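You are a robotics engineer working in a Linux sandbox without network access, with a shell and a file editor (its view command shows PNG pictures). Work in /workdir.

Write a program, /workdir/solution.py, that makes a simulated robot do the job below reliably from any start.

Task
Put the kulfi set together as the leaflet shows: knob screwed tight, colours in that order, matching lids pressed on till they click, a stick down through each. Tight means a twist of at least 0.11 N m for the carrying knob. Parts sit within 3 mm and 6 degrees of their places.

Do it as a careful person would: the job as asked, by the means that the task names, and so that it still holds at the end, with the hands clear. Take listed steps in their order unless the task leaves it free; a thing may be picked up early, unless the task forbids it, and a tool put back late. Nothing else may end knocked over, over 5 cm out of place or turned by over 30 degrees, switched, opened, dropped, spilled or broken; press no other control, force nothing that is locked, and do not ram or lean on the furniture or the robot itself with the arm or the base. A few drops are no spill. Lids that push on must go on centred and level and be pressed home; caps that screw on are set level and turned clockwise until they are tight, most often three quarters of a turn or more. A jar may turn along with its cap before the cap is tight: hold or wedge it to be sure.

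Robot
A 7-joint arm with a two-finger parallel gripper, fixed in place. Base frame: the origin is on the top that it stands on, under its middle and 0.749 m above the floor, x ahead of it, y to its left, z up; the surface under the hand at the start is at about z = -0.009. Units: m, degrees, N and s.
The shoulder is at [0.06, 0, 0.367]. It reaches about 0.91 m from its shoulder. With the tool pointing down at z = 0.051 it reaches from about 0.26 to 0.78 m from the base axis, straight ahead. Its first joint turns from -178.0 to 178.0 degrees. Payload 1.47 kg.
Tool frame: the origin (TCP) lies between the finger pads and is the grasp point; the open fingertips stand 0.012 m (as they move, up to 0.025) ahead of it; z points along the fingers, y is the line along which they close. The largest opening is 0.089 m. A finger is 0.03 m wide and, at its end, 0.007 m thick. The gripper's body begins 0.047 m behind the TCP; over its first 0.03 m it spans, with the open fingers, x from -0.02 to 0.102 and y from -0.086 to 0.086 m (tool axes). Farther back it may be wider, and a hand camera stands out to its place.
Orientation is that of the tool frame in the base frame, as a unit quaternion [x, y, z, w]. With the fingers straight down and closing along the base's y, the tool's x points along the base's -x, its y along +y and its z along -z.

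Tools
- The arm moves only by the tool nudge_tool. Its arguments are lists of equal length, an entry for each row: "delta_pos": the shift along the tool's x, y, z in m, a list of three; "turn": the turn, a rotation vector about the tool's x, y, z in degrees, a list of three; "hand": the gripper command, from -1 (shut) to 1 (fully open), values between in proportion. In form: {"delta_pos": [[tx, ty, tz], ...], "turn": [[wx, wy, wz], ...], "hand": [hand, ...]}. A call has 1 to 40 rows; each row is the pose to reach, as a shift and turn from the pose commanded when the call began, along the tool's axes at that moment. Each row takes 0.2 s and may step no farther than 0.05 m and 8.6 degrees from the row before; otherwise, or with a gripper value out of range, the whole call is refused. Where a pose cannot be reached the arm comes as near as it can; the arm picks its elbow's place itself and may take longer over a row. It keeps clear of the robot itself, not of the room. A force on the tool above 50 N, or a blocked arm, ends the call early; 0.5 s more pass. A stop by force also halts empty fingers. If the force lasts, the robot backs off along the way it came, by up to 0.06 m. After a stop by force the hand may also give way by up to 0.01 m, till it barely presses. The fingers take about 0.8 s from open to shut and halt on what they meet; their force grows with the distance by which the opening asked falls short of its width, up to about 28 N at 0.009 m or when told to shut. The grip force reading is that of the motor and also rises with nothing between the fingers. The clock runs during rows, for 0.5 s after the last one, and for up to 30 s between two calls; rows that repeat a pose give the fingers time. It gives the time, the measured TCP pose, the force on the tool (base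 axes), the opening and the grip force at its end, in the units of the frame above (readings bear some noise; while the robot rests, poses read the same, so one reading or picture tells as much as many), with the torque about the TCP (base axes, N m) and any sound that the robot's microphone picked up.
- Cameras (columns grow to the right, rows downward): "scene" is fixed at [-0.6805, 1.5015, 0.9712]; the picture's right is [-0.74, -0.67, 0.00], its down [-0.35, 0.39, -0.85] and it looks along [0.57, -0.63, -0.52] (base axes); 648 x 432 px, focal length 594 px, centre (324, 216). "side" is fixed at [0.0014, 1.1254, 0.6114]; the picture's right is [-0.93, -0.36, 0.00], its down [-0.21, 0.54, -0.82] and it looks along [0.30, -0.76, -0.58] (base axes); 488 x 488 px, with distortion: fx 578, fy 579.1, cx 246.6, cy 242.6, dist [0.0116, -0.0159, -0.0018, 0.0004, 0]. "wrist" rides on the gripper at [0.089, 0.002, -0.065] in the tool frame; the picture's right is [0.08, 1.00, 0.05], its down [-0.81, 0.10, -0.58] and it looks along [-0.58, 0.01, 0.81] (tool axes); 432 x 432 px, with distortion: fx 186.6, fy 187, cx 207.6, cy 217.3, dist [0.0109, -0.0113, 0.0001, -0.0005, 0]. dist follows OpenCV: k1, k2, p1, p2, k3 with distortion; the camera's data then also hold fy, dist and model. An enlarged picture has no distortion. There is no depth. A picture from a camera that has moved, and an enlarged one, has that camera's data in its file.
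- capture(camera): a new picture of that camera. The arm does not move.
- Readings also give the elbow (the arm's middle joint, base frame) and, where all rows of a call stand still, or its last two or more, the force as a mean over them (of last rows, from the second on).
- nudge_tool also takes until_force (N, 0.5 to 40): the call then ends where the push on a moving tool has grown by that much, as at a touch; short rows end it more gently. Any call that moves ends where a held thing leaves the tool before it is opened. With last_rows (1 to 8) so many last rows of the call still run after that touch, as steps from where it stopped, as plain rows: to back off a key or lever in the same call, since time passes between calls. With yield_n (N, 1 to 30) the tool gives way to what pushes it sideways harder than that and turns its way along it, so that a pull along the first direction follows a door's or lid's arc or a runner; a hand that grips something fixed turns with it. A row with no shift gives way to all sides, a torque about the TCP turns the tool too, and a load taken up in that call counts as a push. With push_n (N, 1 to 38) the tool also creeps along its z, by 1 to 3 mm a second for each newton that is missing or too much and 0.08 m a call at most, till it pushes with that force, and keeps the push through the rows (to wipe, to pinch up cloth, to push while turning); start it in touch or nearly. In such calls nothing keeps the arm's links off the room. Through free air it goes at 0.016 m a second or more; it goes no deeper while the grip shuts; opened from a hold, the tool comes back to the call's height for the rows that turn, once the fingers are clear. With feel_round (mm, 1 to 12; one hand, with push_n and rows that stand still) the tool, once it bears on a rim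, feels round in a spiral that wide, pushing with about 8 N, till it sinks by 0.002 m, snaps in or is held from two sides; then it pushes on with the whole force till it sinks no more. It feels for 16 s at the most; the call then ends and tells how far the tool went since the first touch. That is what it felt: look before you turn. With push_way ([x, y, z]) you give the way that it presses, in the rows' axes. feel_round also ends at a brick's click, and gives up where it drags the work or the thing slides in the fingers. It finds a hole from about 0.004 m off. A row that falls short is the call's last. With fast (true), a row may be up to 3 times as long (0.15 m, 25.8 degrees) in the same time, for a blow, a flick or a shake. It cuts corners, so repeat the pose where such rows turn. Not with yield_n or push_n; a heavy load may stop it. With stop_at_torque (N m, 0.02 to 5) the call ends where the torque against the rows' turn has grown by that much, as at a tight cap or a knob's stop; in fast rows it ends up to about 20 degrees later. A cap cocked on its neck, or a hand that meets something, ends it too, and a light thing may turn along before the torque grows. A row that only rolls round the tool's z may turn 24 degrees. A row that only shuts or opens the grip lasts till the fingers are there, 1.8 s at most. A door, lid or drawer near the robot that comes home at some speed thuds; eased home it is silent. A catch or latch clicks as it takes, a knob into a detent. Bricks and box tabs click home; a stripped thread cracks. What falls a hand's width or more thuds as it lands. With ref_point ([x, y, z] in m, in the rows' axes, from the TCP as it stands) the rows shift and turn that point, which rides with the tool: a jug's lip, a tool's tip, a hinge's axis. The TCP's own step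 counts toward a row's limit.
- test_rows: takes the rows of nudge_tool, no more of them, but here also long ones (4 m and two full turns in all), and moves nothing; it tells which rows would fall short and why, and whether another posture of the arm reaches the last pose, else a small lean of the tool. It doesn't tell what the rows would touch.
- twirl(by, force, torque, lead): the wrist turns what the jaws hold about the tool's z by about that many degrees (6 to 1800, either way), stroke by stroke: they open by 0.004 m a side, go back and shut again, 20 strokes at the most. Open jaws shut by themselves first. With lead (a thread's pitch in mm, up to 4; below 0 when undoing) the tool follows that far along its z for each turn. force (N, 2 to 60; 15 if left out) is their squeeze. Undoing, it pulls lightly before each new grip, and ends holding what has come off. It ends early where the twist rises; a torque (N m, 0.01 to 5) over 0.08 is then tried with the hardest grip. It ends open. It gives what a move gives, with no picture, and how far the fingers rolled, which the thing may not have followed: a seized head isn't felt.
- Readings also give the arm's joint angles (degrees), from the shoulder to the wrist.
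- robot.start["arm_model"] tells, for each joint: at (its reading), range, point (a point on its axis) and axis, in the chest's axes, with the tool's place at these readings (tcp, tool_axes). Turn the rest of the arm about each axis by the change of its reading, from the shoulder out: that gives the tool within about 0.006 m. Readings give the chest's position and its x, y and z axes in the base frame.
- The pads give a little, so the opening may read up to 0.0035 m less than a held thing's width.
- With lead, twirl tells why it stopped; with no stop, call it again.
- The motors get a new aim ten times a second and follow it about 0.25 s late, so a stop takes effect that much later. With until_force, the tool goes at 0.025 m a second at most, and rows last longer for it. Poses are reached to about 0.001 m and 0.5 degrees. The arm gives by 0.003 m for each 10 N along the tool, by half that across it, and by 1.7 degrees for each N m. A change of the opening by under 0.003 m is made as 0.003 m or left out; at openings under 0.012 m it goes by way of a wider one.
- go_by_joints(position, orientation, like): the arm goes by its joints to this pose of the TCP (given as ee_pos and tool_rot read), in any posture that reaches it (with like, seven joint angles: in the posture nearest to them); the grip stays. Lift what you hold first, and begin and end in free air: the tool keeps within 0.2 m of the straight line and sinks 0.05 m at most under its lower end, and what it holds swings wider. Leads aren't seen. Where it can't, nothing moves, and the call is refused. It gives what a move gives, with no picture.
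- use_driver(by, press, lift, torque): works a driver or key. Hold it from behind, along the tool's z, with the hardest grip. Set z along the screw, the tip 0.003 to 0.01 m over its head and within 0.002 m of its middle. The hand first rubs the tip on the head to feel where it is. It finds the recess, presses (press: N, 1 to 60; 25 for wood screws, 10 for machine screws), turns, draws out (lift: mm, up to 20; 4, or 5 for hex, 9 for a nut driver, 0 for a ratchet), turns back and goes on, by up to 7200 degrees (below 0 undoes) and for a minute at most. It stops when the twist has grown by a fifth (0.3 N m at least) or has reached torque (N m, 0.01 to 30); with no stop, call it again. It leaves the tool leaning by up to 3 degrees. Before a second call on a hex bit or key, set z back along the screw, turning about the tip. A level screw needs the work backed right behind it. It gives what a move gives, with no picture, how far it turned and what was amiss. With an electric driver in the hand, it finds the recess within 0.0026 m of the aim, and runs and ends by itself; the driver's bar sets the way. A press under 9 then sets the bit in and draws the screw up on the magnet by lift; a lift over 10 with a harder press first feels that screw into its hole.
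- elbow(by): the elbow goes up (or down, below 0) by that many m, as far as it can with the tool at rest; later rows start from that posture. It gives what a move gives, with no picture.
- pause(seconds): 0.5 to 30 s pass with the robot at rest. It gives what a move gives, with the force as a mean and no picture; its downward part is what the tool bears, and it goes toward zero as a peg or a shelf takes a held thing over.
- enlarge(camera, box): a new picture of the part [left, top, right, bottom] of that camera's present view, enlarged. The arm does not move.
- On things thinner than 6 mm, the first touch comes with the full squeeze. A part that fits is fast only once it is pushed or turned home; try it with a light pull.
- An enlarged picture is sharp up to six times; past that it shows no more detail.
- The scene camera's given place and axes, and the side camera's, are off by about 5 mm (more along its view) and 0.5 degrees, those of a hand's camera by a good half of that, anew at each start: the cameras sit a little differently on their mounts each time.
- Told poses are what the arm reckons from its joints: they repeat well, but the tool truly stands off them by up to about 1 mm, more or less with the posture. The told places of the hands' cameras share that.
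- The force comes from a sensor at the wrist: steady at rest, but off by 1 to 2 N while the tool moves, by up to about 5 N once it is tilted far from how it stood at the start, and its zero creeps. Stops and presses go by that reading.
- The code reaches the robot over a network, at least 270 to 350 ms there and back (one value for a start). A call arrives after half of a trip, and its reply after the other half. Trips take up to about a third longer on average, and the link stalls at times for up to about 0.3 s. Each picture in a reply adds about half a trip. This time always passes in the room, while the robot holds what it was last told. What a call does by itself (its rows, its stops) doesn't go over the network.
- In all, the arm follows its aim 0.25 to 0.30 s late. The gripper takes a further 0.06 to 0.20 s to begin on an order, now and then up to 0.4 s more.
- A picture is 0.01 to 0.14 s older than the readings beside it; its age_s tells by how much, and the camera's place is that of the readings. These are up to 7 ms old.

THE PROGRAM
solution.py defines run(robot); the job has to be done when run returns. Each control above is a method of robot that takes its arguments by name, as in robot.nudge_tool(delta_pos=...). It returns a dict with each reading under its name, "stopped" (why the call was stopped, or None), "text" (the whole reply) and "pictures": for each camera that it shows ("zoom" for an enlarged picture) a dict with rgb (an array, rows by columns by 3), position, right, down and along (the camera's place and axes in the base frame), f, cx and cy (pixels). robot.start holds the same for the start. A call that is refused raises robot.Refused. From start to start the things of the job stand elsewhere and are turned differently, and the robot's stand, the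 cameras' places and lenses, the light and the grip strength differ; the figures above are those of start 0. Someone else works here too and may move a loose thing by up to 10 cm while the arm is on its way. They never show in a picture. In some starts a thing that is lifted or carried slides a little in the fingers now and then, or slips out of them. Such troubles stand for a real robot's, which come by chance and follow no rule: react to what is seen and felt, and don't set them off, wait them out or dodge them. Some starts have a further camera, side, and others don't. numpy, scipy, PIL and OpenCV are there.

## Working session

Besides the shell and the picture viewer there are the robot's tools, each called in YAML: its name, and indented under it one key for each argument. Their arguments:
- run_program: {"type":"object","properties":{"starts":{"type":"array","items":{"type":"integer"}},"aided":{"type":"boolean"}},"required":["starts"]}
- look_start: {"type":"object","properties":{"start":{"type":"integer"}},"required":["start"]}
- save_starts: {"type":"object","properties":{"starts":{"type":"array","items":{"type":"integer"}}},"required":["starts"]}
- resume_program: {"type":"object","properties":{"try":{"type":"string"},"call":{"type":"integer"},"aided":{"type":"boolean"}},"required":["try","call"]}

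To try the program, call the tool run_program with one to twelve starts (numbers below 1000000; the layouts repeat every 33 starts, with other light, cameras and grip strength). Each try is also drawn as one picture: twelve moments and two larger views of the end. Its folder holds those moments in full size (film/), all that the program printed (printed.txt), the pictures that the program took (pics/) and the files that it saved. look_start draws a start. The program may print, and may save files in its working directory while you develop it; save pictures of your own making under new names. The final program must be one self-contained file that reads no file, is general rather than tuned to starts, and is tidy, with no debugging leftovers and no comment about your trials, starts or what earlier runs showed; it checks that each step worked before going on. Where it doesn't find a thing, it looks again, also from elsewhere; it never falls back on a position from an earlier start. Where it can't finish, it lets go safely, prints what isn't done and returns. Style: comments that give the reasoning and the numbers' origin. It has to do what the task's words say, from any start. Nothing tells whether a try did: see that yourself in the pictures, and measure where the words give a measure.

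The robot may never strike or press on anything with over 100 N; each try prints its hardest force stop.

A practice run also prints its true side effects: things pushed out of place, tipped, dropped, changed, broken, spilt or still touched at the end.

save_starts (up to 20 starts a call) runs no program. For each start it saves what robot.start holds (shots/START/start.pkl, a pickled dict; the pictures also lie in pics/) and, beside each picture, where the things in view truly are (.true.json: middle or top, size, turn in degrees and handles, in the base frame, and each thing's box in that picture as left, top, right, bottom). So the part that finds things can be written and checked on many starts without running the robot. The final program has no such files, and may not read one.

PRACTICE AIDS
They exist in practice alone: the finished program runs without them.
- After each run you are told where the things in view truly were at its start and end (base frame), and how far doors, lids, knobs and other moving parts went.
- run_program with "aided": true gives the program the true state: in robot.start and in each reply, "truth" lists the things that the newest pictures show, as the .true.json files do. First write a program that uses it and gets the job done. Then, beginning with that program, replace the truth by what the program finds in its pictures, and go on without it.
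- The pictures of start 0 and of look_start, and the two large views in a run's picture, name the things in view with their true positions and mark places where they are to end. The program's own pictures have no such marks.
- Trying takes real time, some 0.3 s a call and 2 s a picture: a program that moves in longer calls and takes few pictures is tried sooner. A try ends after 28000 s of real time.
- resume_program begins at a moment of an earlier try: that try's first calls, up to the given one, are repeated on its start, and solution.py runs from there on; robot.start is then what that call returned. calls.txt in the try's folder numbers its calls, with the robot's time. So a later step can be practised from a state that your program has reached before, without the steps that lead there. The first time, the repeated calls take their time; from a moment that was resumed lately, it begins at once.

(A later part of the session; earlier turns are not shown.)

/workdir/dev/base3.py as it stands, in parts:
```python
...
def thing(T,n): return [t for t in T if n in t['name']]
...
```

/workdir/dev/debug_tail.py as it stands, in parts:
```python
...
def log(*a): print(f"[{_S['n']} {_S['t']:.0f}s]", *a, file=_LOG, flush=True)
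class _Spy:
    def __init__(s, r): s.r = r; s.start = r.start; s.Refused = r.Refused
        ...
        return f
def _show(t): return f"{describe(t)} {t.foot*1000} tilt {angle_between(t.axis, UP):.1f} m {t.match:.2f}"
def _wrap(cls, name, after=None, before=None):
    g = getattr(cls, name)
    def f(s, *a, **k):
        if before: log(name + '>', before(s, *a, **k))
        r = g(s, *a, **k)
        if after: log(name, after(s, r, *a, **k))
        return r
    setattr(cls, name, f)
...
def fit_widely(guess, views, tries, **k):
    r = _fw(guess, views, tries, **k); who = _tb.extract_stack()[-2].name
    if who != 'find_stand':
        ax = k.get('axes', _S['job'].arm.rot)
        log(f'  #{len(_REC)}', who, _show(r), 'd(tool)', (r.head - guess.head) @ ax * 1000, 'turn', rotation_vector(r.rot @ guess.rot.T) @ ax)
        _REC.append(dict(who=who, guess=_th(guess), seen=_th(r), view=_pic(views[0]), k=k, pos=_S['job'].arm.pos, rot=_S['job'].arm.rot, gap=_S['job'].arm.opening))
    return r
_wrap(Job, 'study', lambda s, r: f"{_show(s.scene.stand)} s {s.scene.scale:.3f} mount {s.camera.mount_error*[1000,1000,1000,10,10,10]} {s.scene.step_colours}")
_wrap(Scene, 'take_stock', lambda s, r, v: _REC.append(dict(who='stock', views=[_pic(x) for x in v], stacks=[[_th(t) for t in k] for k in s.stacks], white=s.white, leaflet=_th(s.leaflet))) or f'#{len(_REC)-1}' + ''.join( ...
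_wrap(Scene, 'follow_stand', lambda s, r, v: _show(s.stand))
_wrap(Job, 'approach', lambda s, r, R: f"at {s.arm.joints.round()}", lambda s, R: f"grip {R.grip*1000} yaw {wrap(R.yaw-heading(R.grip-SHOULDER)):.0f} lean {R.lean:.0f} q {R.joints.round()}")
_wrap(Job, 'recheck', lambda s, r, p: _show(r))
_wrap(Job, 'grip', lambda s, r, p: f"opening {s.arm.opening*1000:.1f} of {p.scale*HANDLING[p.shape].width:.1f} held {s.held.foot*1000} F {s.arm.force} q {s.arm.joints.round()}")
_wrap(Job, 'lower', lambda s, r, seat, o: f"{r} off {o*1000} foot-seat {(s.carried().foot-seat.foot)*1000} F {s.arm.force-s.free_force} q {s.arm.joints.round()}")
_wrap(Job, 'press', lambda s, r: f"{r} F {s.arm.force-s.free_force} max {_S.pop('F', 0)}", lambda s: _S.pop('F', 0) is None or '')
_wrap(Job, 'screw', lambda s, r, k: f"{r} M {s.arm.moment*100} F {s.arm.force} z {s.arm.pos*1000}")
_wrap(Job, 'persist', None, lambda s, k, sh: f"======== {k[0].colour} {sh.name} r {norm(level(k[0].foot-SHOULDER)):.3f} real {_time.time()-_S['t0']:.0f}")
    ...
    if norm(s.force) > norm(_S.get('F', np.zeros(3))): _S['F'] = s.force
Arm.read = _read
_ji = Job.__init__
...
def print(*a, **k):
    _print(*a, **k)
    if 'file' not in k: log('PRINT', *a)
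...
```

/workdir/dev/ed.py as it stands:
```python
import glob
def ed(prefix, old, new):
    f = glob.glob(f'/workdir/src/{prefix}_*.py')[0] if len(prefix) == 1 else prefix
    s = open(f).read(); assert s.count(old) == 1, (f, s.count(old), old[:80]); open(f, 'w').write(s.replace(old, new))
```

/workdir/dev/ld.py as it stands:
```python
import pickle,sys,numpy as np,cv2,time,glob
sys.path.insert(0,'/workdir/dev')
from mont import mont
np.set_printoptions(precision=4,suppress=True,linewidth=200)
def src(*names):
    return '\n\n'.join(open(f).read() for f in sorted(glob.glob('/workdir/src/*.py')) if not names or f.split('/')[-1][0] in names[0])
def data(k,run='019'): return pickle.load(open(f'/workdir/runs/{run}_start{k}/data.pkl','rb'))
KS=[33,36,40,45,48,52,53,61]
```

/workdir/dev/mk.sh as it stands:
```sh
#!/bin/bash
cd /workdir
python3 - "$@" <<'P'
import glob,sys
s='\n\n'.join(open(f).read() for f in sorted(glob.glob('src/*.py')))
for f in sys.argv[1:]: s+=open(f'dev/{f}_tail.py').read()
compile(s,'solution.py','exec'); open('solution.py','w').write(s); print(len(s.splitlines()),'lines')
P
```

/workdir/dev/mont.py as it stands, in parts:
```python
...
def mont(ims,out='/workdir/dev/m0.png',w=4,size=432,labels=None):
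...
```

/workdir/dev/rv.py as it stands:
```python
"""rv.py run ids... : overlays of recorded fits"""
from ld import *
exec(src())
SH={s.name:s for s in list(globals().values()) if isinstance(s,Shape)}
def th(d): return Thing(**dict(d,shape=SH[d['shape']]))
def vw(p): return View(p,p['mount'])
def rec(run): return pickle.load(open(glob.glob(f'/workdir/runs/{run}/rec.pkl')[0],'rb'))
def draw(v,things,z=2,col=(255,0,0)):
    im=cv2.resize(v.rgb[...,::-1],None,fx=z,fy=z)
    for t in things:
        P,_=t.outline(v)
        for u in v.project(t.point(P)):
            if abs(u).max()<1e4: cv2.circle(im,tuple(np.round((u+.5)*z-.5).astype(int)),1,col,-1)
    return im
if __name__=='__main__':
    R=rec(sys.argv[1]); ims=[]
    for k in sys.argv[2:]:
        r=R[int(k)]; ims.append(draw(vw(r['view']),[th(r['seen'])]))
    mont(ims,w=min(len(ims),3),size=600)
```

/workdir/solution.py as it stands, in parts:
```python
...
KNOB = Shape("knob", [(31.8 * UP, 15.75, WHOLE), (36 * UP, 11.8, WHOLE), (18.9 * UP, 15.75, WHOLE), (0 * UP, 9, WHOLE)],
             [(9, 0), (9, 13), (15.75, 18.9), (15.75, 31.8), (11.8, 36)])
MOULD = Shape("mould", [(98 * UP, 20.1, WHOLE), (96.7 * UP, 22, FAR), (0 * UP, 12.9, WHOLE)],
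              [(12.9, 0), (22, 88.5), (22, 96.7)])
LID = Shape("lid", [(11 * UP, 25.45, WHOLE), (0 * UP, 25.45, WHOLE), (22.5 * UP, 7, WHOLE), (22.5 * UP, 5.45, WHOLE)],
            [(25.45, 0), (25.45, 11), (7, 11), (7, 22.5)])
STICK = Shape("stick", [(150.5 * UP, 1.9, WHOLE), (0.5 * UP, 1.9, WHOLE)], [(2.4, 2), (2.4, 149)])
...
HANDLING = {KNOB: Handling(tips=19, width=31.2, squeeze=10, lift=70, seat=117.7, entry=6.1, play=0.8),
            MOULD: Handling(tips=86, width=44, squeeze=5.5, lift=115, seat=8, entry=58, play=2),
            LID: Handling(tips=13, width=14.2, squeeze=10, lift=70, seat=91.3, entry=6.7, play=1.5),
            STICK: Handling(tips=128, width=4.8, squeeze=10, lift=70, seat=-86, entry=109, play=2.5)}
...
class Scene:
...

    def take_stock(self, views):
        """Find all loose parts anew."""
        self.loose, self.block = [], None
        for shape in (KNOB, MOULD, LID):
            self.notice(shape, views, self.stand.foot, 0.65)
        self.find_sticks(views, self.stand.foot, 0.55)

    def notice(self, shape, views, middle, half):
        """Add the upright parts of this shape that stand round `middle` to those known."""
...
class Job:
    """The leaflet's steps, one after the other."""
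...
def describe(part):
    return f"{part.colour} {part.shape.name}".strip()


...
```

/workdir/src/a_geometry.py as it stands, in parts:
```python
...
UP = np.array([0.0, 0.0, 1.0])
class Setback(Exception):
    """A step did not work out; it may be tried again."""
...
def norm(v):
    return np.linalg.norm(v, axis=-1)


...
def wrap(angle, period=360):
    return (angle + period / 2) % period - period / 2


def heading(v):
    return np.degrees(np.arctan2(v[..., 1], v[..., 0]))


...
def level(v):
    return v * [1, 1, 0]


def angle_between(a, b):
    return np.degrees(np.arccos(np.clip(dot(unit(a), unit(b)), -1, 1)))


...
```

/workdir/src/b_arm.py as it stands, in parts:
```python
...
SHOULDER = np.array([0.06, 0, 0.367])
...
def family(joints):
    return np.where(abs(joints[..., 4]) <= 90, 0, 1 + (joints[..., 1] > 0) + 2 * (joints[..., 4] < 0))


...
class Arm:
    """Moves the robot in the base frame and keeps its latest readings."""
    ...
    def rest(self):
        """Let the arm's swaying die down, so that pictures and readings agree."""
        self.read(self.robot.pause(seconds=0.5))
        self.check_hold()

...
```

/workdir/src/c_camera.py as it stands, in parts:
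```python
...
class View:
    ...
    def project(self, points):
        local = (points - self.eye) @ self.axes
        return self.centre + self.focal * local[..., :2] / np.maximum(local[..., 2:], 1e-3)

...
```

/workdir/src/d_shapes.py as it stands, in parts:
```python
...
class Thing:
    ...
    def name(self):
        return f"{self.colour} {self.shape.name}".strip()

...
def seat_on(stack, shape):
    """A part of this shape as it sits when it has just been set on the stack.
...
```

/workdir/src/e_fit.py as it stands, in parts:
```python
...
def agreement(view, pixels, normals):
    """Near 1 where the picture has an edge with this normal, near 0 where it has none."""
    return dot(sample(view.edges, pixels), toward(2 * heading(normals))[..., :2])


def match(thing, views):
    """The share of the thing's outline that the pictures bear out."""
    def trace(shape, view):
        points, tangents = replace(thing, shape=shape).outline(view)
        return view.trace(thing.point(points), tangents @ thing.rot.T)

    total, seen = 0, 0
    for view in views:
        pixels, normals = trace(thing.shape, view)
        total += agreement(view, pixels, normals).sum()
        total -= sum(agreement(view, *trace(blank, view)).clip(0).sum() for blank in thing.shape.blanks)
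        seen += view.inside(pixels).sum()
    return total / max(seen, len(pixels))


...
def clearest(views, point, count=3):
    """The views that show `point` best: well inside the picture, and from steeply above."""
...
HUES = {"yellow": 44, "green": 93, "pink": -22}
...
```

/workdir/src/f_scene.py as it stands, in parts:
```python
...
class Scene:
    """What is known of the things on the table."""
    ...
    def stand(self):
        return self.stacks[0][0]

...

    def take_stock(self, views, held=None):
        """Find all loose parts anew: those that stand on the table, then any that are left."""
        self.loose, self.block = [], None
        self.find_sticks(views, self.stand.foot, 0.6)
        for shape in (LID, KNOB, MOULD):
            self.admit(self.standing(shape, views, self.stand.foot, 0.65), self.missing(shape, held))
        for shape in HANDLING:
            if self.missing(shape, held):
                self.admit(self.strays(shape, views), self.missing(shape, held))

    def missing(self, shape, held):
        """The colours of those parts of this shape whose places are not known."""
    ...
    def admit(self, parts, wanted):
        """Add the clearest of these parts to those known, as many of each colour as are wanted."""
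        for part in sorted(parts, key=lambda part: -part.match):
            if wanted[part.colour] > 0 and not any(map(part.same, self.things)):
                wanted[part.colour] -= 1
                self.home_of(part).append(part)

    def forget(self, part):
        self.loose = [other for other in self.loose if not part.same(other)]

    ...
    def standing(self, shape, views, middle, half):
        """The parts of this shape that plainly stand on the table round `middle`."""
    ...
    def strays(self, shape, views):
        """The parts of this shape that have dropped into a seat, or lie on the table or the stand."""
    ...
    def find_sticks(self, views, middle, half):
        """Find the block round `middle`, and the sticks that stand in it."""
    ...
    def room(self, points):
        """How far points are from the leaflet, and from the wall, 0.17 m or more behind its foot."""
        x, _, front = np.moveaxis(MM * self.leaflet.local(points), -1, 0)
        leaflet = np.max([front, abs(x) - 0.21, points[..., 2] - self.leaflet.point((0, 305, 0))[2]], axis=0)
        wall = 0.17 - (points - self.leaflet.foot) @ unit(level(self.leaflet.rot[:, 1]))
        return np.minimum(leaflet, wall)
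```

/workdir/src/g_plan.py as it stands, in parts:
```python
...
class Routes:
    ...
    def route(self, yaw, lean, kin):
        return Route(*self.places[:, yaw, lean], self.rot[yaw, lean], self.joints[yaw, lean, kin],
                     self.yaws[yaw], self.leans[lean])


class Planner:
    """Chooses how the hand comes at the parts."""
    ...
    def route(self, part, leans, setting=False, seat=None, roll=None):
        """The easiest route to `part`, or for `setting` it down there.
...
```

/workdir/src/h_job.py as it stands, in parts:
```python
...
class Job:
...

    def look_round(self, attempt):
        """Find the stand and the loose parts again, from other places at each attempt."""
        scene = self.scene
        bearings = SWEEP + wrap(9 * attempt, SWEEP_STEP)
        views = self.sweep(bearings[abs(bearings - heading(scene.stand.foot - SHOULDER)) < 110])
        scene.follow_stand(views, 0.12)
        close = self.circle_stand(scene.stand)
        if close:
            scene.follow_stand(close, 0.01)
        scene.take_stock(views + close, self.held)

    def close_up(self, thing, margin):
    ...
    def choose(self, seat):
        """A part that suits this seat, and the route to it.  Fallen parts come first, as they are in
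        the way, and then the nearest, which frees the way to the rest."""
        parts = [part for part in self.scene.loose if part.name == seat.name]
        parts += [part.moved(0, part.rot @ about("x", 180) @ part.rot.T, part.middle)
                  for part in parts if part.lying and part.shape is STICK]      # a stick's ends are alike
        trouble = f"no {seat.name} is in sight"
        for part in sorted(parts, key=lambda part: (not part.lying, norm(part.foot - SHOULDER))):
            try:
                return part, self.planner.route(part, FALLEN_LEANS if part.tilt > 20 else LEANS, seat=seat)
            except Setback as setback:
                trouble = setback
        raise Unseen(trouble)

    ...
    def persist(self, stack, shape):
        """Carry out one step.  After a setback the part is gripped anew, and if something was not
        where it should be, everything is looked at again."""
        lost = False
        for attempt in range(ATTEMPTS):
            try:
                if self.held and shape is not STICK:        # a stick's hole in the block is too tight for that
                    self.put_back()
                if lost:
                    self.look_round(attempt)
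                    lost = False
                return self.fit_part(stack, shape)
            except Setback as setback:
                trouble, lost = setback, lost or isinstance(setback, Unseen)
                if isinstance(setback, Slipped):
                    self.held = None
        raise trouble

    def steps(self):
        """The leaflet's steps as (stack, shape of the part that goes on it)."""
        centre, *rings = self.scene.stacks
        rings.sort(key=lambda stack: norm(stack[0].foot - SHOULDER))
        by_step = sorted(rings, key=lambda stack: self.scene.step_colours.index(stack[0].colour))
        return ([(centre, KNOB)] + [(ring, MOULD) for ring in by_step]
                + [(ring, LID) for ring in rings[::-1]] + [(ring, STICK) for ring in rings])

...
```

```bash
cd /workdir/dev && python3 - <<'EOF'
from ed import ed
T='/workdir/dev/debug_tail.py'
ed(T,'{describe(t)}','{t.name}')
ed(T,"if who != 'find_stand':","if who == '<listcomp>': who = _tb.extract_stack()[-3].name\n    if who == 'measure': who += '_' + _tb.extract_stack()[-3].name\n    if who not in ('find_stand', 'strays'):")
ed(T,"lambda s, r, v: _REC.append(dict(who='stock'","lambda s, r, v, held=None: _REC.append(dict(who='stock'")
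ed(T,"_wrap(Scene, 'follow_stand', lambda s, r, v: _show(s.stand))","_wrap(Scene, 'follow_stand', lambda s, r, v, h: _show(s.stand) + f' yaw {heading(s.stand.rot[:,0]):.1f}')")
ed(T,"_wrap(Job, 'recheck', lambda s, r, p: _show(r))\n_wrap(Job, 'grip',","_wrap(Job, 'recheck', lambda s, r, p: _show(r))\n_wrap(Job, 'put_back', lambda s, r: f'{s.arm.pos*1000}')\n_wrap(Job, 'close',")
ed(T,"_wrap(Job, 'screw', lambda s, r, k: f\"{r} M {s.arm.moment*100} F","_wrap(Job, 'screw', lambda s, r, k: f\"{r} M {_S['M']*100} F")
ed(T,"Arm.read = _read","""    if s.moment[2] > _S.get('M', np.zeros(3))[2]: _S['M'] = s.moment
Arm.read = _read
def _si(s, *a):
    Exception.__init__(s, *a); log('SETBACK', type(s).__name__, *a); _print(_S['n'], *a)
Setback.__init__ = _si""")
EOF
./mk.sh debug && cat t4.py && cat v7.py && cat mont.py
```

```text
1683 lines
from rv import *
TRUE={66:(1.0,-.009),67:(1.0,-.009),85:(.967,0),86:(1.078,-.003)}
def knob(q): return Shape('knob',[(q[0]*UP,q[1],0),(36*UP,q[2],0),(q[3]*UP,q[1],0),(q[5]*UP,q[4],0)],[(q[4],q[5]),(q[4],13),(q[1],q[3]),(q[1],q[0]),(q[2],36)])
def mould(q): return Shape('mould',[(98*UP,q[0],0),(q[1]*UP,q[2],FAR),(q[5]*UP,q[3],0)],[(q[3],q[5]),(q[2],q[4]),(q[2],q[1])])
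def lid(q): return Shape('lid',[(q[0]*UP,q[1],0),(0*UP,q[2],0),(q[3]*UP,q[4],0),(q[3]*UP,q[5],0)],[(q[2],0),(q[1],q[0]),(q[4],q[0]),(q[4],q[3])])
for name,f,q in (('knob',knob,[31.6,15.8,11.8,19.2,9,0]),('mould',mould,[20.2,96.6,22,13,89,0]),('lid',lid,[11,25.5,25.5,22.7,7.2,5.5])):
  for k in TRUE:
    R=[r for r in rec(f'020_start{k}') if r['who']!='stock' and r['seen']['shape']==name][:10]
    if not R: continue
    V=[vw(r['view']) for r in R]; T=[replace(th(r['seen']),scale=TRUE[k][0]) for r in R]; p=np.array(q,float)
    for it in range(6):
        T=[fit(replace(t,shape=f(p)),[v],(.001,.001,.0001 if r['who']!='measure_held' else .001),0.3,reach=.0015) for t,v,r in zip(T,V,R)]
        for j in range(len(p)):
            ds=np.linspace(-1,1,9)*[1,.6,.4,.3,.2,.2][it]
            def sc(t,v):
                P,Tn=t.outline(v); u,n=v.trace(t.point(P),Tn@t.rot.T); o,ok=nearest_edges(v,u,n,4); return (ok*np.exp(-(o/1.0)**2)).mean()
            p[j]+=ds[np.argmax([sum(sc(replace(t,shape=f(p+d*np.eye(len(p))[j])),v) for t,v in zip(T,V)) for d in ds])]
    print(name,k,p.round(2),np.round([t.match for t in T],2),'z',[round((t.foot[2]-TRUE[k][1])*1000,1) for t,r in zip(T,R) if r['who']!='measure_held'])
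from ld import *
exec(src())
class A: joints=np.array([30,0,0,110,0,70,0.])
for k in KS:
    D=data(k); t=time.time(); V=[View(p,np.zeros(6)) for t_,p in D['views'] if t_=='sweep']; W=[View(p,np.zeros(6)) for t_,p in D['views'] if t_=='stand']
    stand = find_stand(V, np.array([0.2, 0, 0]), 0.6, np.arange(0.88, 1.13, 0.015)); m0=stand.match
    stand,me=calibrate(stand,W)
    for v in V: v.correct(me)
    S=Scene(stand,V); print(k,round(m0,2),stand.foot,me,S.step_colours,[sum(p.shape is s for p in S.loose) for s in (KNOB,MOULD,LID,STICK)],round(time.time()-t,1))
    if k in (33,52,53):
      J=Job.__new__(Job); J.scene=S; P=Planner(S,A); t=time.time()
      for stack,shape in J.steps():
        seat=seat_on(stack,shape)
        try: part=min([p for p in S.loose if (p.shape,p.colour)==(shape,seat.colour)],key=lambda p:norm(p.foot-SHOULDER))
        except ValueError: continue
        a=P.route(part,LEANS,seat=seat); ra=P.room(a.grip,a.rot,part); A.joints=a.joints; S.loose.remove(part); b=P.route(seat,[a.lean],True); A.joints=b.joints
        print('  ',describe(seat),a.lean,*[f"| r {norm(level(x.grip-SHOULDER)):.2f} y {wrap(x.yaw-heading(x.grip-SHOULDER)):.0f} {x.joints.astype(int)} {r*1000:.0f}" for x,r in ((a,ra),(b,P.room(b.grip,b.rot,seat)))]); stack.append(seat)
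      print(time.time()-t)
import cv2,numpy as np,sys,glob,pickle
def mont(ims,out='/workdir/dev/m0.png',w=4,size=432,labels=None):
    T=[]
    for k,i in enumerate(ims):
        f=size/max(i.shape[:2]); j=cv2.resize(i,None,fx=f,fy=f,interpolation=cv2.INTER_AREA if f<1 else cv2.INTER_LINEAR)[:size,:size]
        if j.ndim==2: j=np.dstack([j]*3)
        t=np.zeros((size,size,3),np.uint8); t[:j.shape[0],:j.shape[1]]=j
        if labels: cv2.putText(t,str(labels[k]),(3,14),0,.5,(0,0,0),3);cv2.putText(t,str(labels[k]),(3,14),0,.5,(255,255,255),1)
        T.append(t)
    while len(T)%w: T.append(np.zeros_like(T[0]))
    cv2.imwrite(out,np.vstack([np.hstack(T[r:r+w]) for r in range(0,len(T),w)]))
if __name__=='__main__':
    fs=sys.argv[3:]; mont([cv2.imread(f) for f in fs],w=int(sys.argv[1]),size=int(sys.argv[2]),labels=[f.split('/')[-1] for f in fs])
```

```bash
cd /workdir/dev && nproc && cat > sc.py <<'EOF'
from rv import *
def scene(r):
    S=Scene.__new__(Scene); fix=lambda t: replace(t,sunk=BARE if t.sunk<0 else t.sunk)
    S.stacks=[[fix(th(t)) for t in k] for k in r['stacks']]; S.white=r['white']; S.leaflet=fix(th(r['leaflet']))
    S.scale=S.stand.scale; S.table=S.stand.foot[2]; S.loose=[]; S.block=None; S.step_colours=list(HUES)
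    return S,[vw(p) for p in r['views']]
def show(t): return f"{t.name} {np.round(t.foot*1000,1)} tilt {t.tilt:.1f} hd {heading(t.axis):.0f} m {t.match:.2f}"
class A: joints=np.array([30,0,0,110,0,70,0.])
def desc(P,x,t): return f"| r {norm(level(x.grip-SHOULDER)):.2f} y {wrap(x.yaw-heading(x.grip-SHOULDER)):.0f} f{family(x.joints)} room {P.room(x.grip,x.rot,t)*1000:.0f}"
EOF
cat > v8.py <<'EOF'
from sc import *
import multiprocessing as mp
def one(run):
    out=[]; t=time.time(); S,V=scene(rec(run)[0]); S.take_stock(V)
    out.append(f"{run} {[sum(p.shape is s for p in S.loose) for s in (KNOB,MOULD,LID,STICK)]} sticks {[round(p.match,2) for p in S.loose if p.shape is STICK]} tilted {[show(p) for p in S.loose if p.tilt and p.sunk<0]} {time.time()-t:.1f}s")
    J=Job.__new__(Job); J.scene=S; P=J.planner=Planner(S,A); t=time.time(); L=[]
    for stack,shape in J.steps():
        seat=seat_on(stack,shape)
        try: part,a=J.choose(seat)
        except Setback as e: out.append(f'   FAIL {e}'); stack.append(seat); continue
        ra=P.room(a.grip,a.rot,part); A.joints=a.joints; S.forget(part); b=P.route(seat,[a.lean],True); A.joints=b.joints
        L.append(f"{shape.name[0]}{a.lean:.0f}/f{family(a.joints)}{family(b.joints)}/{ra*1000:.0f},{P.room(b.grip,b.rot,seat)*1000:.0f}"); stack.append(seat)
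    out.append('   '+' '.join(L)+f' {time.time()-t:.0f}s')
    return '\n'.join(out)
runs=[f.split('/')[-2] for a in sys.argv[1:] for f in sorted(glob.glob(f'/workdir/runs/{a}*/rec.pkl'))]
with mp.Pool(4) as p:
    for o in p.imap(one,runs): print(o,flush=True)
EOF
OMP_NUM_THREADS=1 OPENBLAS_NUM_THREADS=1 python3 v8.py 020 023 2>&1 | sed 's/np.float64//g'
```

```text
2
020_start66 [1, 6, 6, 6] sticks [(0.62), (0.59), (0.59), (0.53), (0.69), (0.62)] tilted [] 38.3s
   k-5/f00/20,18 m0/f00/20,12 m0/f00/20,20 m0/f00/20,12 m0/f00/20,14 m0/f00/20,4 m15/f00/20,4 l-20/f00/20,6 l-10/f00/13,5 l-10/f00/18,5 l-5/f00/17,6 l-5/f00/20,6 l0/f00/20,6 s-5/f00/12,17 s0/f00/20,18 s5/f00/17,17 s10/f00/13,16 s15/f00/11,15 s15/f00/20,15 33s
020_start67 [1, 6, 6, 6] sticks [(0.58), (0.51), (0.51), (0.45), (0.64), (0.7)] tilted [] 35.8s
   k-5/f00/20,18 m10/f00/20,11 m5/f00/18,15 m0/f00/20,12 m0/f00/20,12 m10/f00/20,5 m0/f00/20,4 l-15/f00/20,6 l-5/f00/20,6 l0/f00/19,6 l-5/f00/20,6 l-10/f00/18,6 l-20/f00/20,6 s-20/f00/8,14 s-10/f00/8,16 s-10/f00/14,16 s-5/f00/17,17 s-5/f00/11,17 s0/f00/20,18 33s
020_start85 [1, 6, 6, 6] sticks [(0.7), (0.68), (0.71), (0.53), (0.75), (0.75)] tilted [] 39.3s
   k-25/f00/14,15 m0/f00/20,14 m-5/f00/20,11 m5/f00/20,11 m0/f00/20,11 m-10/f00/17,3 m0/f00/20,4 l-10/f00/20,5 l-10/f00/20,5 l-20/f00/18,5 l-5/f00/20,6 l-5/f00/20,6 l-15/f00/20,5 s-10/f00/12,15 s-5/f00/8,16 s-5/f00/20,16 s-5/f00/14,16 s0/f00/13,17 s0/f00/20,17 33s
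020_start86 [1, 6, 6, 5] sticks [(0.48), (0.59), (0.45), (0.48), (0.68)] tilted [] 88.0s
   FAIL no stick is in sight
   k-20/f00/16,18 m0/f21/20,11 m-5/f00/20,20 m0/f21/15,10 m5/f00/18,11 m-15/f00/13,5 m5/f00/20,5 l-5/f00/15,7 l-20/f00/20,7 l-5/f00/20,7 l-20/f00/20,7 l-20/f00/20,7 l0/f21/20,7 s0/f21/14,17 s-20/f00/18,16 s-15/f00/11,17 s-5/f00/15,19 s-5/f00/20,19 30s
023_start100 [1, 6, 6, 6] sticks [(0.6), (0.43), (0.58), (0.38), (0.65), (0.71)] tilted [] 35.7s
   k-5/f00/20,18 m10/f00/20,11 m5/f00/17,15 m0/f00/20,12 m0/f00/20,12 m0/f00/18,5 m0/f00/20,5 l-15/f00/20,6 l-5/f00/20,6 l0/f00/19,6 l-5/f00/20,6 l-10/f00/19,6 l-20/f00/20,6 s-20/f00/8,14 s-10/f00/14,16 s-5/f00/7,17 s-5/f00/16,17 s-5/f00/11,17 s0/f00/20,18 31s
023_start102 [1, 6, 6, 6] sticks [(0.76), (0.7), (0.75), (0.76), (0.73), (0.73)] tilted [] 35.9s
   k0/f00/16,18 m0/f00/18,13 m0/f00/13,12 m0/f00/19,13 m0/f00/20,13 m0/f00/20,3 m0/f00/20,3 l-5/f00/17,6 l0/f00/20,6 l-5/f00/20,6 l0/f00/20,6 l0/f00/13,6 l0/f00/20,6 s0/f00/14,17 s0/f00/17,17 s5/f00/13,17 s5/f00/20,17 s5/f00/13,17 s5/f00/20,17 32s
023_start107 [1, 6, 6, 6] sticks [(0.69), (0.46), (0.6), (0.48), (0.6), (0.74)] tilted [] 33.8s
   k-5/f00/12,19 m10/f00/17,13 m0/f00/12,15 m0/f01/20,13 m0/f00/13,13 m0/f00/20,5 m0/f00/20,5 l-10/f00/20,6 l-30/f00/14,6 l-25/f00/11,6 l-5/f00/20,7 l-20/f00/20,7 l-20/f00/19,7 s-15/f00/12,17 s-10/f00/16,18 s-5/f00/11,19 s0/f00/18,20 s0/f00/13,20 s0/f00/20,20 33s
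023_start111 [1, 6, 6, 6] sticks [(0.63), (0.54), (0.71), (0.7), (0.51), (0.64)] tilted [] 34.4s
   k-5/f00/17,18 m0/f00/19,13 m5/f00/13,13 m0/f00/12,14 m5/f00/20,12 m0/f00/20,3 m0/f00/20,3 l-15/f00/20,5 l-10/f00/20,5 l-10/f00/13,5 l-5/f00/20,6 l0/f00/20,6 l0/f00/20,6 s0/f00/13,17 s0/f00/15,17 s0/f00/13,17 s5/f00/20,17 s15/f00/7,15 s10/f00/20,16 33s
023_start114 [1, 6, 6, 4] sticks [(0.43), (0.38), (0.48), (0.66)] tilted [] 79.0s
   FAIL no stick is in sight
   FAIL no stick is in sight
   k-15/f00/20,18 m0/f21/20,14 m-5/f00/20,20 m0/f21/20,14 m-5/f00/20,11 m-15/f00/20,5 m-5/f00/20,4 l0/f00/20,7 l-10/f00/12,6 l-15/f00/20,6 l-15/f00/13,6 l-20/f00/20,6 l0/f21/20,7 s0/f21/14,14 s0/f21/20,19 s5/f01/10,18 s-5/f00/20,18 21s
023_start118 [1, 6, 6, 6] sticks [(0.51), (0.66), (0.39), (0.56), (0.57), (0.59)] tilted ['stick [ 122.8 -239.5    2. ] tilt 89.7 hd 86 m 0.59'] 76.7s
   k-25/f00/13,15 m0/f00/20,14 m-5/f00/20,11 m5/f00/20,10 m0/f00/20,11 m5/f00/20,4 m-5/f00/20,4 l-10/f00/20,5 l-10/f00/20,5 l-20/f00/18,5 l-5/f00/19,6 l-10/f00/20,5 l-10/f00/20,5 s70/f00/20,6 s-10/f00/12,16 s0/f00/15,17 s-5/f00/14,16 s0/f00/13,17 s0/f00/20,17 23s
023_start119 [1, 6, 6, 6] sticks [(0.6), (0.42), (0.61), (0.42), (0.54), (0.76)] tilted [] 30.2s
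   k-15/f00/17,19 m0/f21/17,11 m-5/f00/20,20 m0/f21/15,8 m5/f00/20,11 m-20/f00/13,6 m5/f00/20,5 l-5/f00/16,7 l-20/f00/20,7 l-5/f00/20,7 l-20/f00/20,7 l-20/f00/20,7 l0/f21/20,7 s0/f21/15,15 s-20/f00/18,16 s-15/f00/11,17 s-5/f00/19,19 s-5/f00/15,19 s0/f00/20,20 30s
023_start124 [1, 6, 6, 5] sticks [(0.34), (0.49), (0.45), (0.57), (0.61)] tilted [] 62.0s
   FAIL no stick is in sight
   k-10/f00/12,17 m0/f21/20,12 m-5/f00/15,17 m0/f21/20,13 m0/f00/20,13 m-15/f00/20,4 m0/f00/18,3 l-5/f00/14,5 l-5/f00/20,6 l-10/f00/20,5 l-15/f00/20,5 l-15/f00/20,5 l0/f21/20,6 s-5/f21/13,16 s-10/f00/20,16 s-15/f00/14,15 s-5/f00/6,16 s-5/f00/20,16 15s
```

```bash
cd /workdir/dev && python3 - <<'EOF'
from ed import ed
ed('f','''    def take_stock(self, views, held=None):
        """Find all loose parts anew: those that stand on the table, then any that are left."""
        self.loose, self.block = [], None
        self.find_sticks(views, self.stand.foot, 0.6)
        for shape in (LID, KNOB, MOULD):
            self.admit(self.standing(shape, views, self.stand.foot, 0.65), self.missing(shape, held))
        for shape in HANDLING:
            if self.missing(shape, held):
                self.admit(self.strays(shape, views), self.missing(shape, held))

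    def missing(self, shape, held):''','''    def take_stock(self, views):
        """Find anew all the parts that stand on the table."""
        self.loose, self.block = [], None
        self.find_sticks(views, self.stand.foot, 0.6)
        for shape in (LID, KNOB, MOULD):
            self.admit(self.standing(shape, views, self.stand.foot, 0.65), self.missing(shape))

    def missing(self, shape, held=None):''')
ed('h','''    def look_round(self, attempt):
        """Find the stand and the loose parts again, from other places at each attempt."""''','''    def look_round(self, shape, attempt):
        """Find the stand and the loose parts again, and any of this shape that have fallen.  Each
        attempt looks from other places."""''')
ed('h','''        scene.take_stock(views + close, self.held)
''','''        scene.take_stock(views + close)
        missing = scene.missing(shape, self.held)
        if missing:
            scene.admit(scene.strays(shape, views + close), missing)
''')
ed('h','self.look_round(attempt)','self.look_round(shape, attempt)')
ed('h','''        """A part that suits this seat, and the route to it.  Fallen parts come first, as they are in
        the way, and then the nearest, which frees the way to the rest."""
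''','''        """A part that suits this seat, and the route to it."""
        def rank(part):
            # What has fallen on the stand is in the way.  Taking the nearest part frees the way to
            # the rest, and lying parts need the most room.
            return part.foot[2] < self.scene.table + 0.04, part.lying, norm(part.foot - SHOULDER)

''')
ed('h','sorted(parts, key=lambda part: (not part.lying, norm(part.foot - SHOULDER)))','sorted(parts, key=rank)')
T='/workdir/dev/debug_tail.py'
ed(T,"_wrap(Job, 'put_back'","_wrap(Job, 'look_round', lambda s, r, sh, a: str([len(k) for k in s.scene.stacks]) + ''.join('\\n      * ' + _show(t) for t in s.scene.loose if t.shape is sh))\n_wrap(Job, 'put_back'")
EOF
cat > v9.py <<'EOF'
from sc import *
ims=[]
for run,shape in (('023_start102',KNOB),('023_start100',MOULD),('023_start118',STICK)):
    R=[r for r in rec(run) if r['who']=='stock']
    for r in (R[1:3] or R):
        t=time.time(); S,V=scene(r); S.take_stock(V); print(run,S.missing(shape),round(time.time()-t))
        F=list(S.strays(shape,V)); print('  ',round(time.time()-t),[show(p) for p in F if not any(map(p.same,S.things))])
        new=[p for p in F if not any(map(p.same,S.things))]
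        S.admit(F,S.missing(shape)); print('   stacks',[len(k) for k in S.stacks])
        for p in new[:1]:
            v=clearest(V,p.middle)[0]; im=draw(v,[p],z=4); c=(v.project(p.middle)*4).astype(int); im=cv2.copyMakeBorder(im,250,250,250,250,0); ims.append(im[c[1]:c[1]+500,c[0]:c[0]+500])
        J=Job.__new__(Job); J.scene=S; P=J.planner=Planner(S,A)
        if shape is KNOB:
            seat=seat_on(S.stacks[0],KNOB); part,a=J.choose(seat); b=P.route(seat,[a.lean],True); print('   lean',a.lean,'tilt',angle_between(a.rot[:,2],-UP),desc(P,a,part),desc(P,b,seat),a.joints.round(),b.joints.round())
mont(ims,w=3,size=500)
EOF
python3 v9.py
```

```text
023_start102 Counter({'black': 1}) 14
   28 ['black knob [ -99.1 -360.5    3.3] tilt 67.9 hd -118 m 0.58', 'black knob [-112.2 -381.2  -12.6] tilt 6.1 hd 1 m 0.54', 'pink knob [ 455.  -347.4   70. ] tilt 65.5 hd 141 m 0.56']
   stacks [1, 1, 1, 1, 1, 1, 1]
   lean 45.0 tilt 22.875773925814453 | r 0.42 y 114 f0 room 20 | r 0.46 y -127 f0 room 14 [-106.   20.  -10.  104.    4.   80.    0.] [-12.  41. -49.  94.  -4.  88. 130.]
023_start102 Counter({'black': 1}) 14
   29 ['black knob [ -99.3 -360.7    2.3] tilt 67.7 hd -117 m 0.67', 'black knob [-113.1 -382.8  -10.7] tilt 8.0 hd 22 m 0.59', 'black knob [ 202.4 -383.1  -11.4] tilt 2.4 hd 21 m 0.51', 'pink knob [ 446.1 -357.3   63.7] tilt 65.9 hd 107 m 0.47', 'pink knob [ 443.5 -346.7   92. ] tilt 60.4 hd 114 m 0.53']
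   stacks [1, 1, 1, 1, 1, 1, 1]
   lean 45.0 tilt 22.658541287657066 | r 0.42 y 114 f0 room 20 | r 0.46 y -127 f0 room 14 [-106.   20.  -10.  104.    4.   79.    0.] [-12.  41. -49.  94.  -4.  88. 130.]
023_start100 Counter({'green': 1}) 14
   34 ['green mould [243.3 153.6  -1.2] tilt 2.4 hd -164 m 0.85', 'black mould [-199.4  420.5   11.9] tilt 86.0 hd -78 m 0.52', '? mould [-151.9  230.2   13.1] tilt 88.7 hd 101 m 0.55', 'yellow mould [ -26.5 -283.9   11.3] tilt 85.2 hd -87 m 0.58', 'black mould [   2.  -477.7   16.8] tilt 91.2 hd 95 m 0.50', 'green mould [242.7 153.5  -1.3] tilt 2.0 hd -161 m 0.70']
   stacks [2, 2, 1, 1, 2, 2, 1]
023_start100 Counter({'green': 2}) 13
   33 ['green mould [241.8 156.8  -1.1] tilt 2.8 hd -113 m 0.85', 'yellow mould [ 107.1 -312.9    5.2] tilt 82.4 hd -75 m 0.52', 'yellow mould [  11.3 -286.3   16. ] tilt 86.3 hd -78 m 0.56', 'yellow mould [  79.2 -320.1    6.5] tilt 82.5 hd -75 m 0.51', 'green mould [241.5 154.7  -1.4] tilt 1.6 hd -125 m 0.73']
   stacks [2, 2, 1, 1, 2, 2, 1]
023_start118 Counter({'': 1}) 16
   38 ['? stick [424.1 397.3   5.9] tilt 90.3 hd 87 m 0.61', '? stick [370.6  -0.4   6.7] tilt 93.1 hd 170 m 0.56', 'stick [ 122.8 -239.5    2. ] tilt 89.7 hd 86 m 0.59', '? stick [274.1   5.5   6.7] tilt 92.0 hd 170 m 0.52', '? stick [155.7   9.9   5.1] tilt 90.4 hd 4 m 0.48', '? stick [-218.5  778.3    2.9] tilt 89.4 hd -92 m 0.51', '? stick [-155.3  630.6    3.6] tilt 89.9 hd 178 m 0.52', 'stick [134.  457.4  -0.1] tilt 87.7 hd -88 m 0.54', '? stick [-225.7  529.7    3.4] tilt 91.4 hd -92 m 0.61', '? stick [136.6 311.5  14.5] tilt 93.8 hd -3 m 0.57', '? stick [328.  494.4   0.2] tilt 86.4 hd -76 m 0.56', 'stick [416.  368.2 119.3] tilt 95.6 hd -90 m 0.48', 'stick [413.7 367.2 126.5] tilt 98.0 hd -89 m 0.49']
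   stacks [1, 1, 1, 1, 1, 1, 1]
```

View /workdir/dev/m0.png

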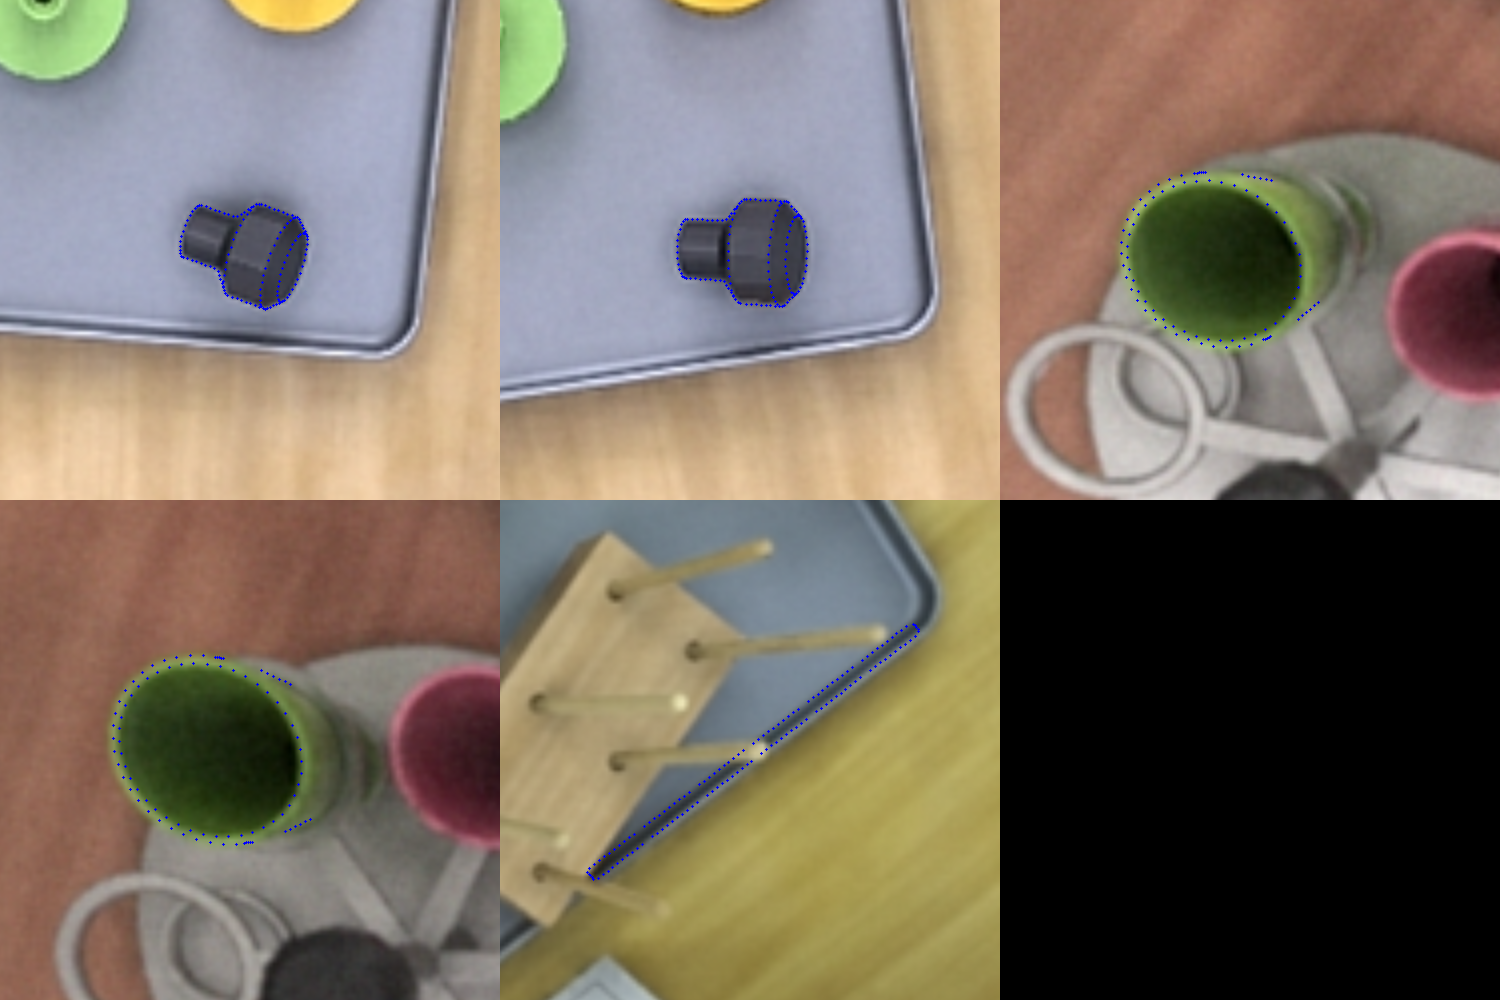

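```bash
cd /workdir/dev && python3 - <<'EOF'
from ed import ed
ed('e','''        total -= sum(agreement(view, *trace(blank, view)).clip(0).sum() for blank in thing.shape.blanks)
''','''        if thing.lying:
            total -= sum(agreement(view, *trace(blank, view)).clip(0).sum() for blank in thing.shape.blanks)
''')
EOF
cat > v10.py <<'EOF'
from sc import *
import rv
rv.GLIMPSED=0
for run in ('020_start86','023_start114','023_start118','023_start124','023_start100'):
    S,V=scene(rec(run)[0]); S.find_sticks(V,S.stand.foot,.6); print(run,[f'{p.match:.2f}' for p in S.loose])
EOF
python3 v10.py; ./mk.sh debug
```

```text
020_start86 ['0.50', '0.38', '0.64', '0.48', '0.49', '0.70']
023_start114 ['0.26', '0.35', '0.46', '0.41', '0.50', '0.67']
023_start118 ['0.56', '0.28', '0.66', '0.41', '0.58', '0.59']
023_start124 ['0.31', '0.37', '0.49', '0.50', '0.59', '0.62']
023_start100 ['0.70', '0.47', '0.65', '0.44', '0.67', '0.72']
1690 lines
```

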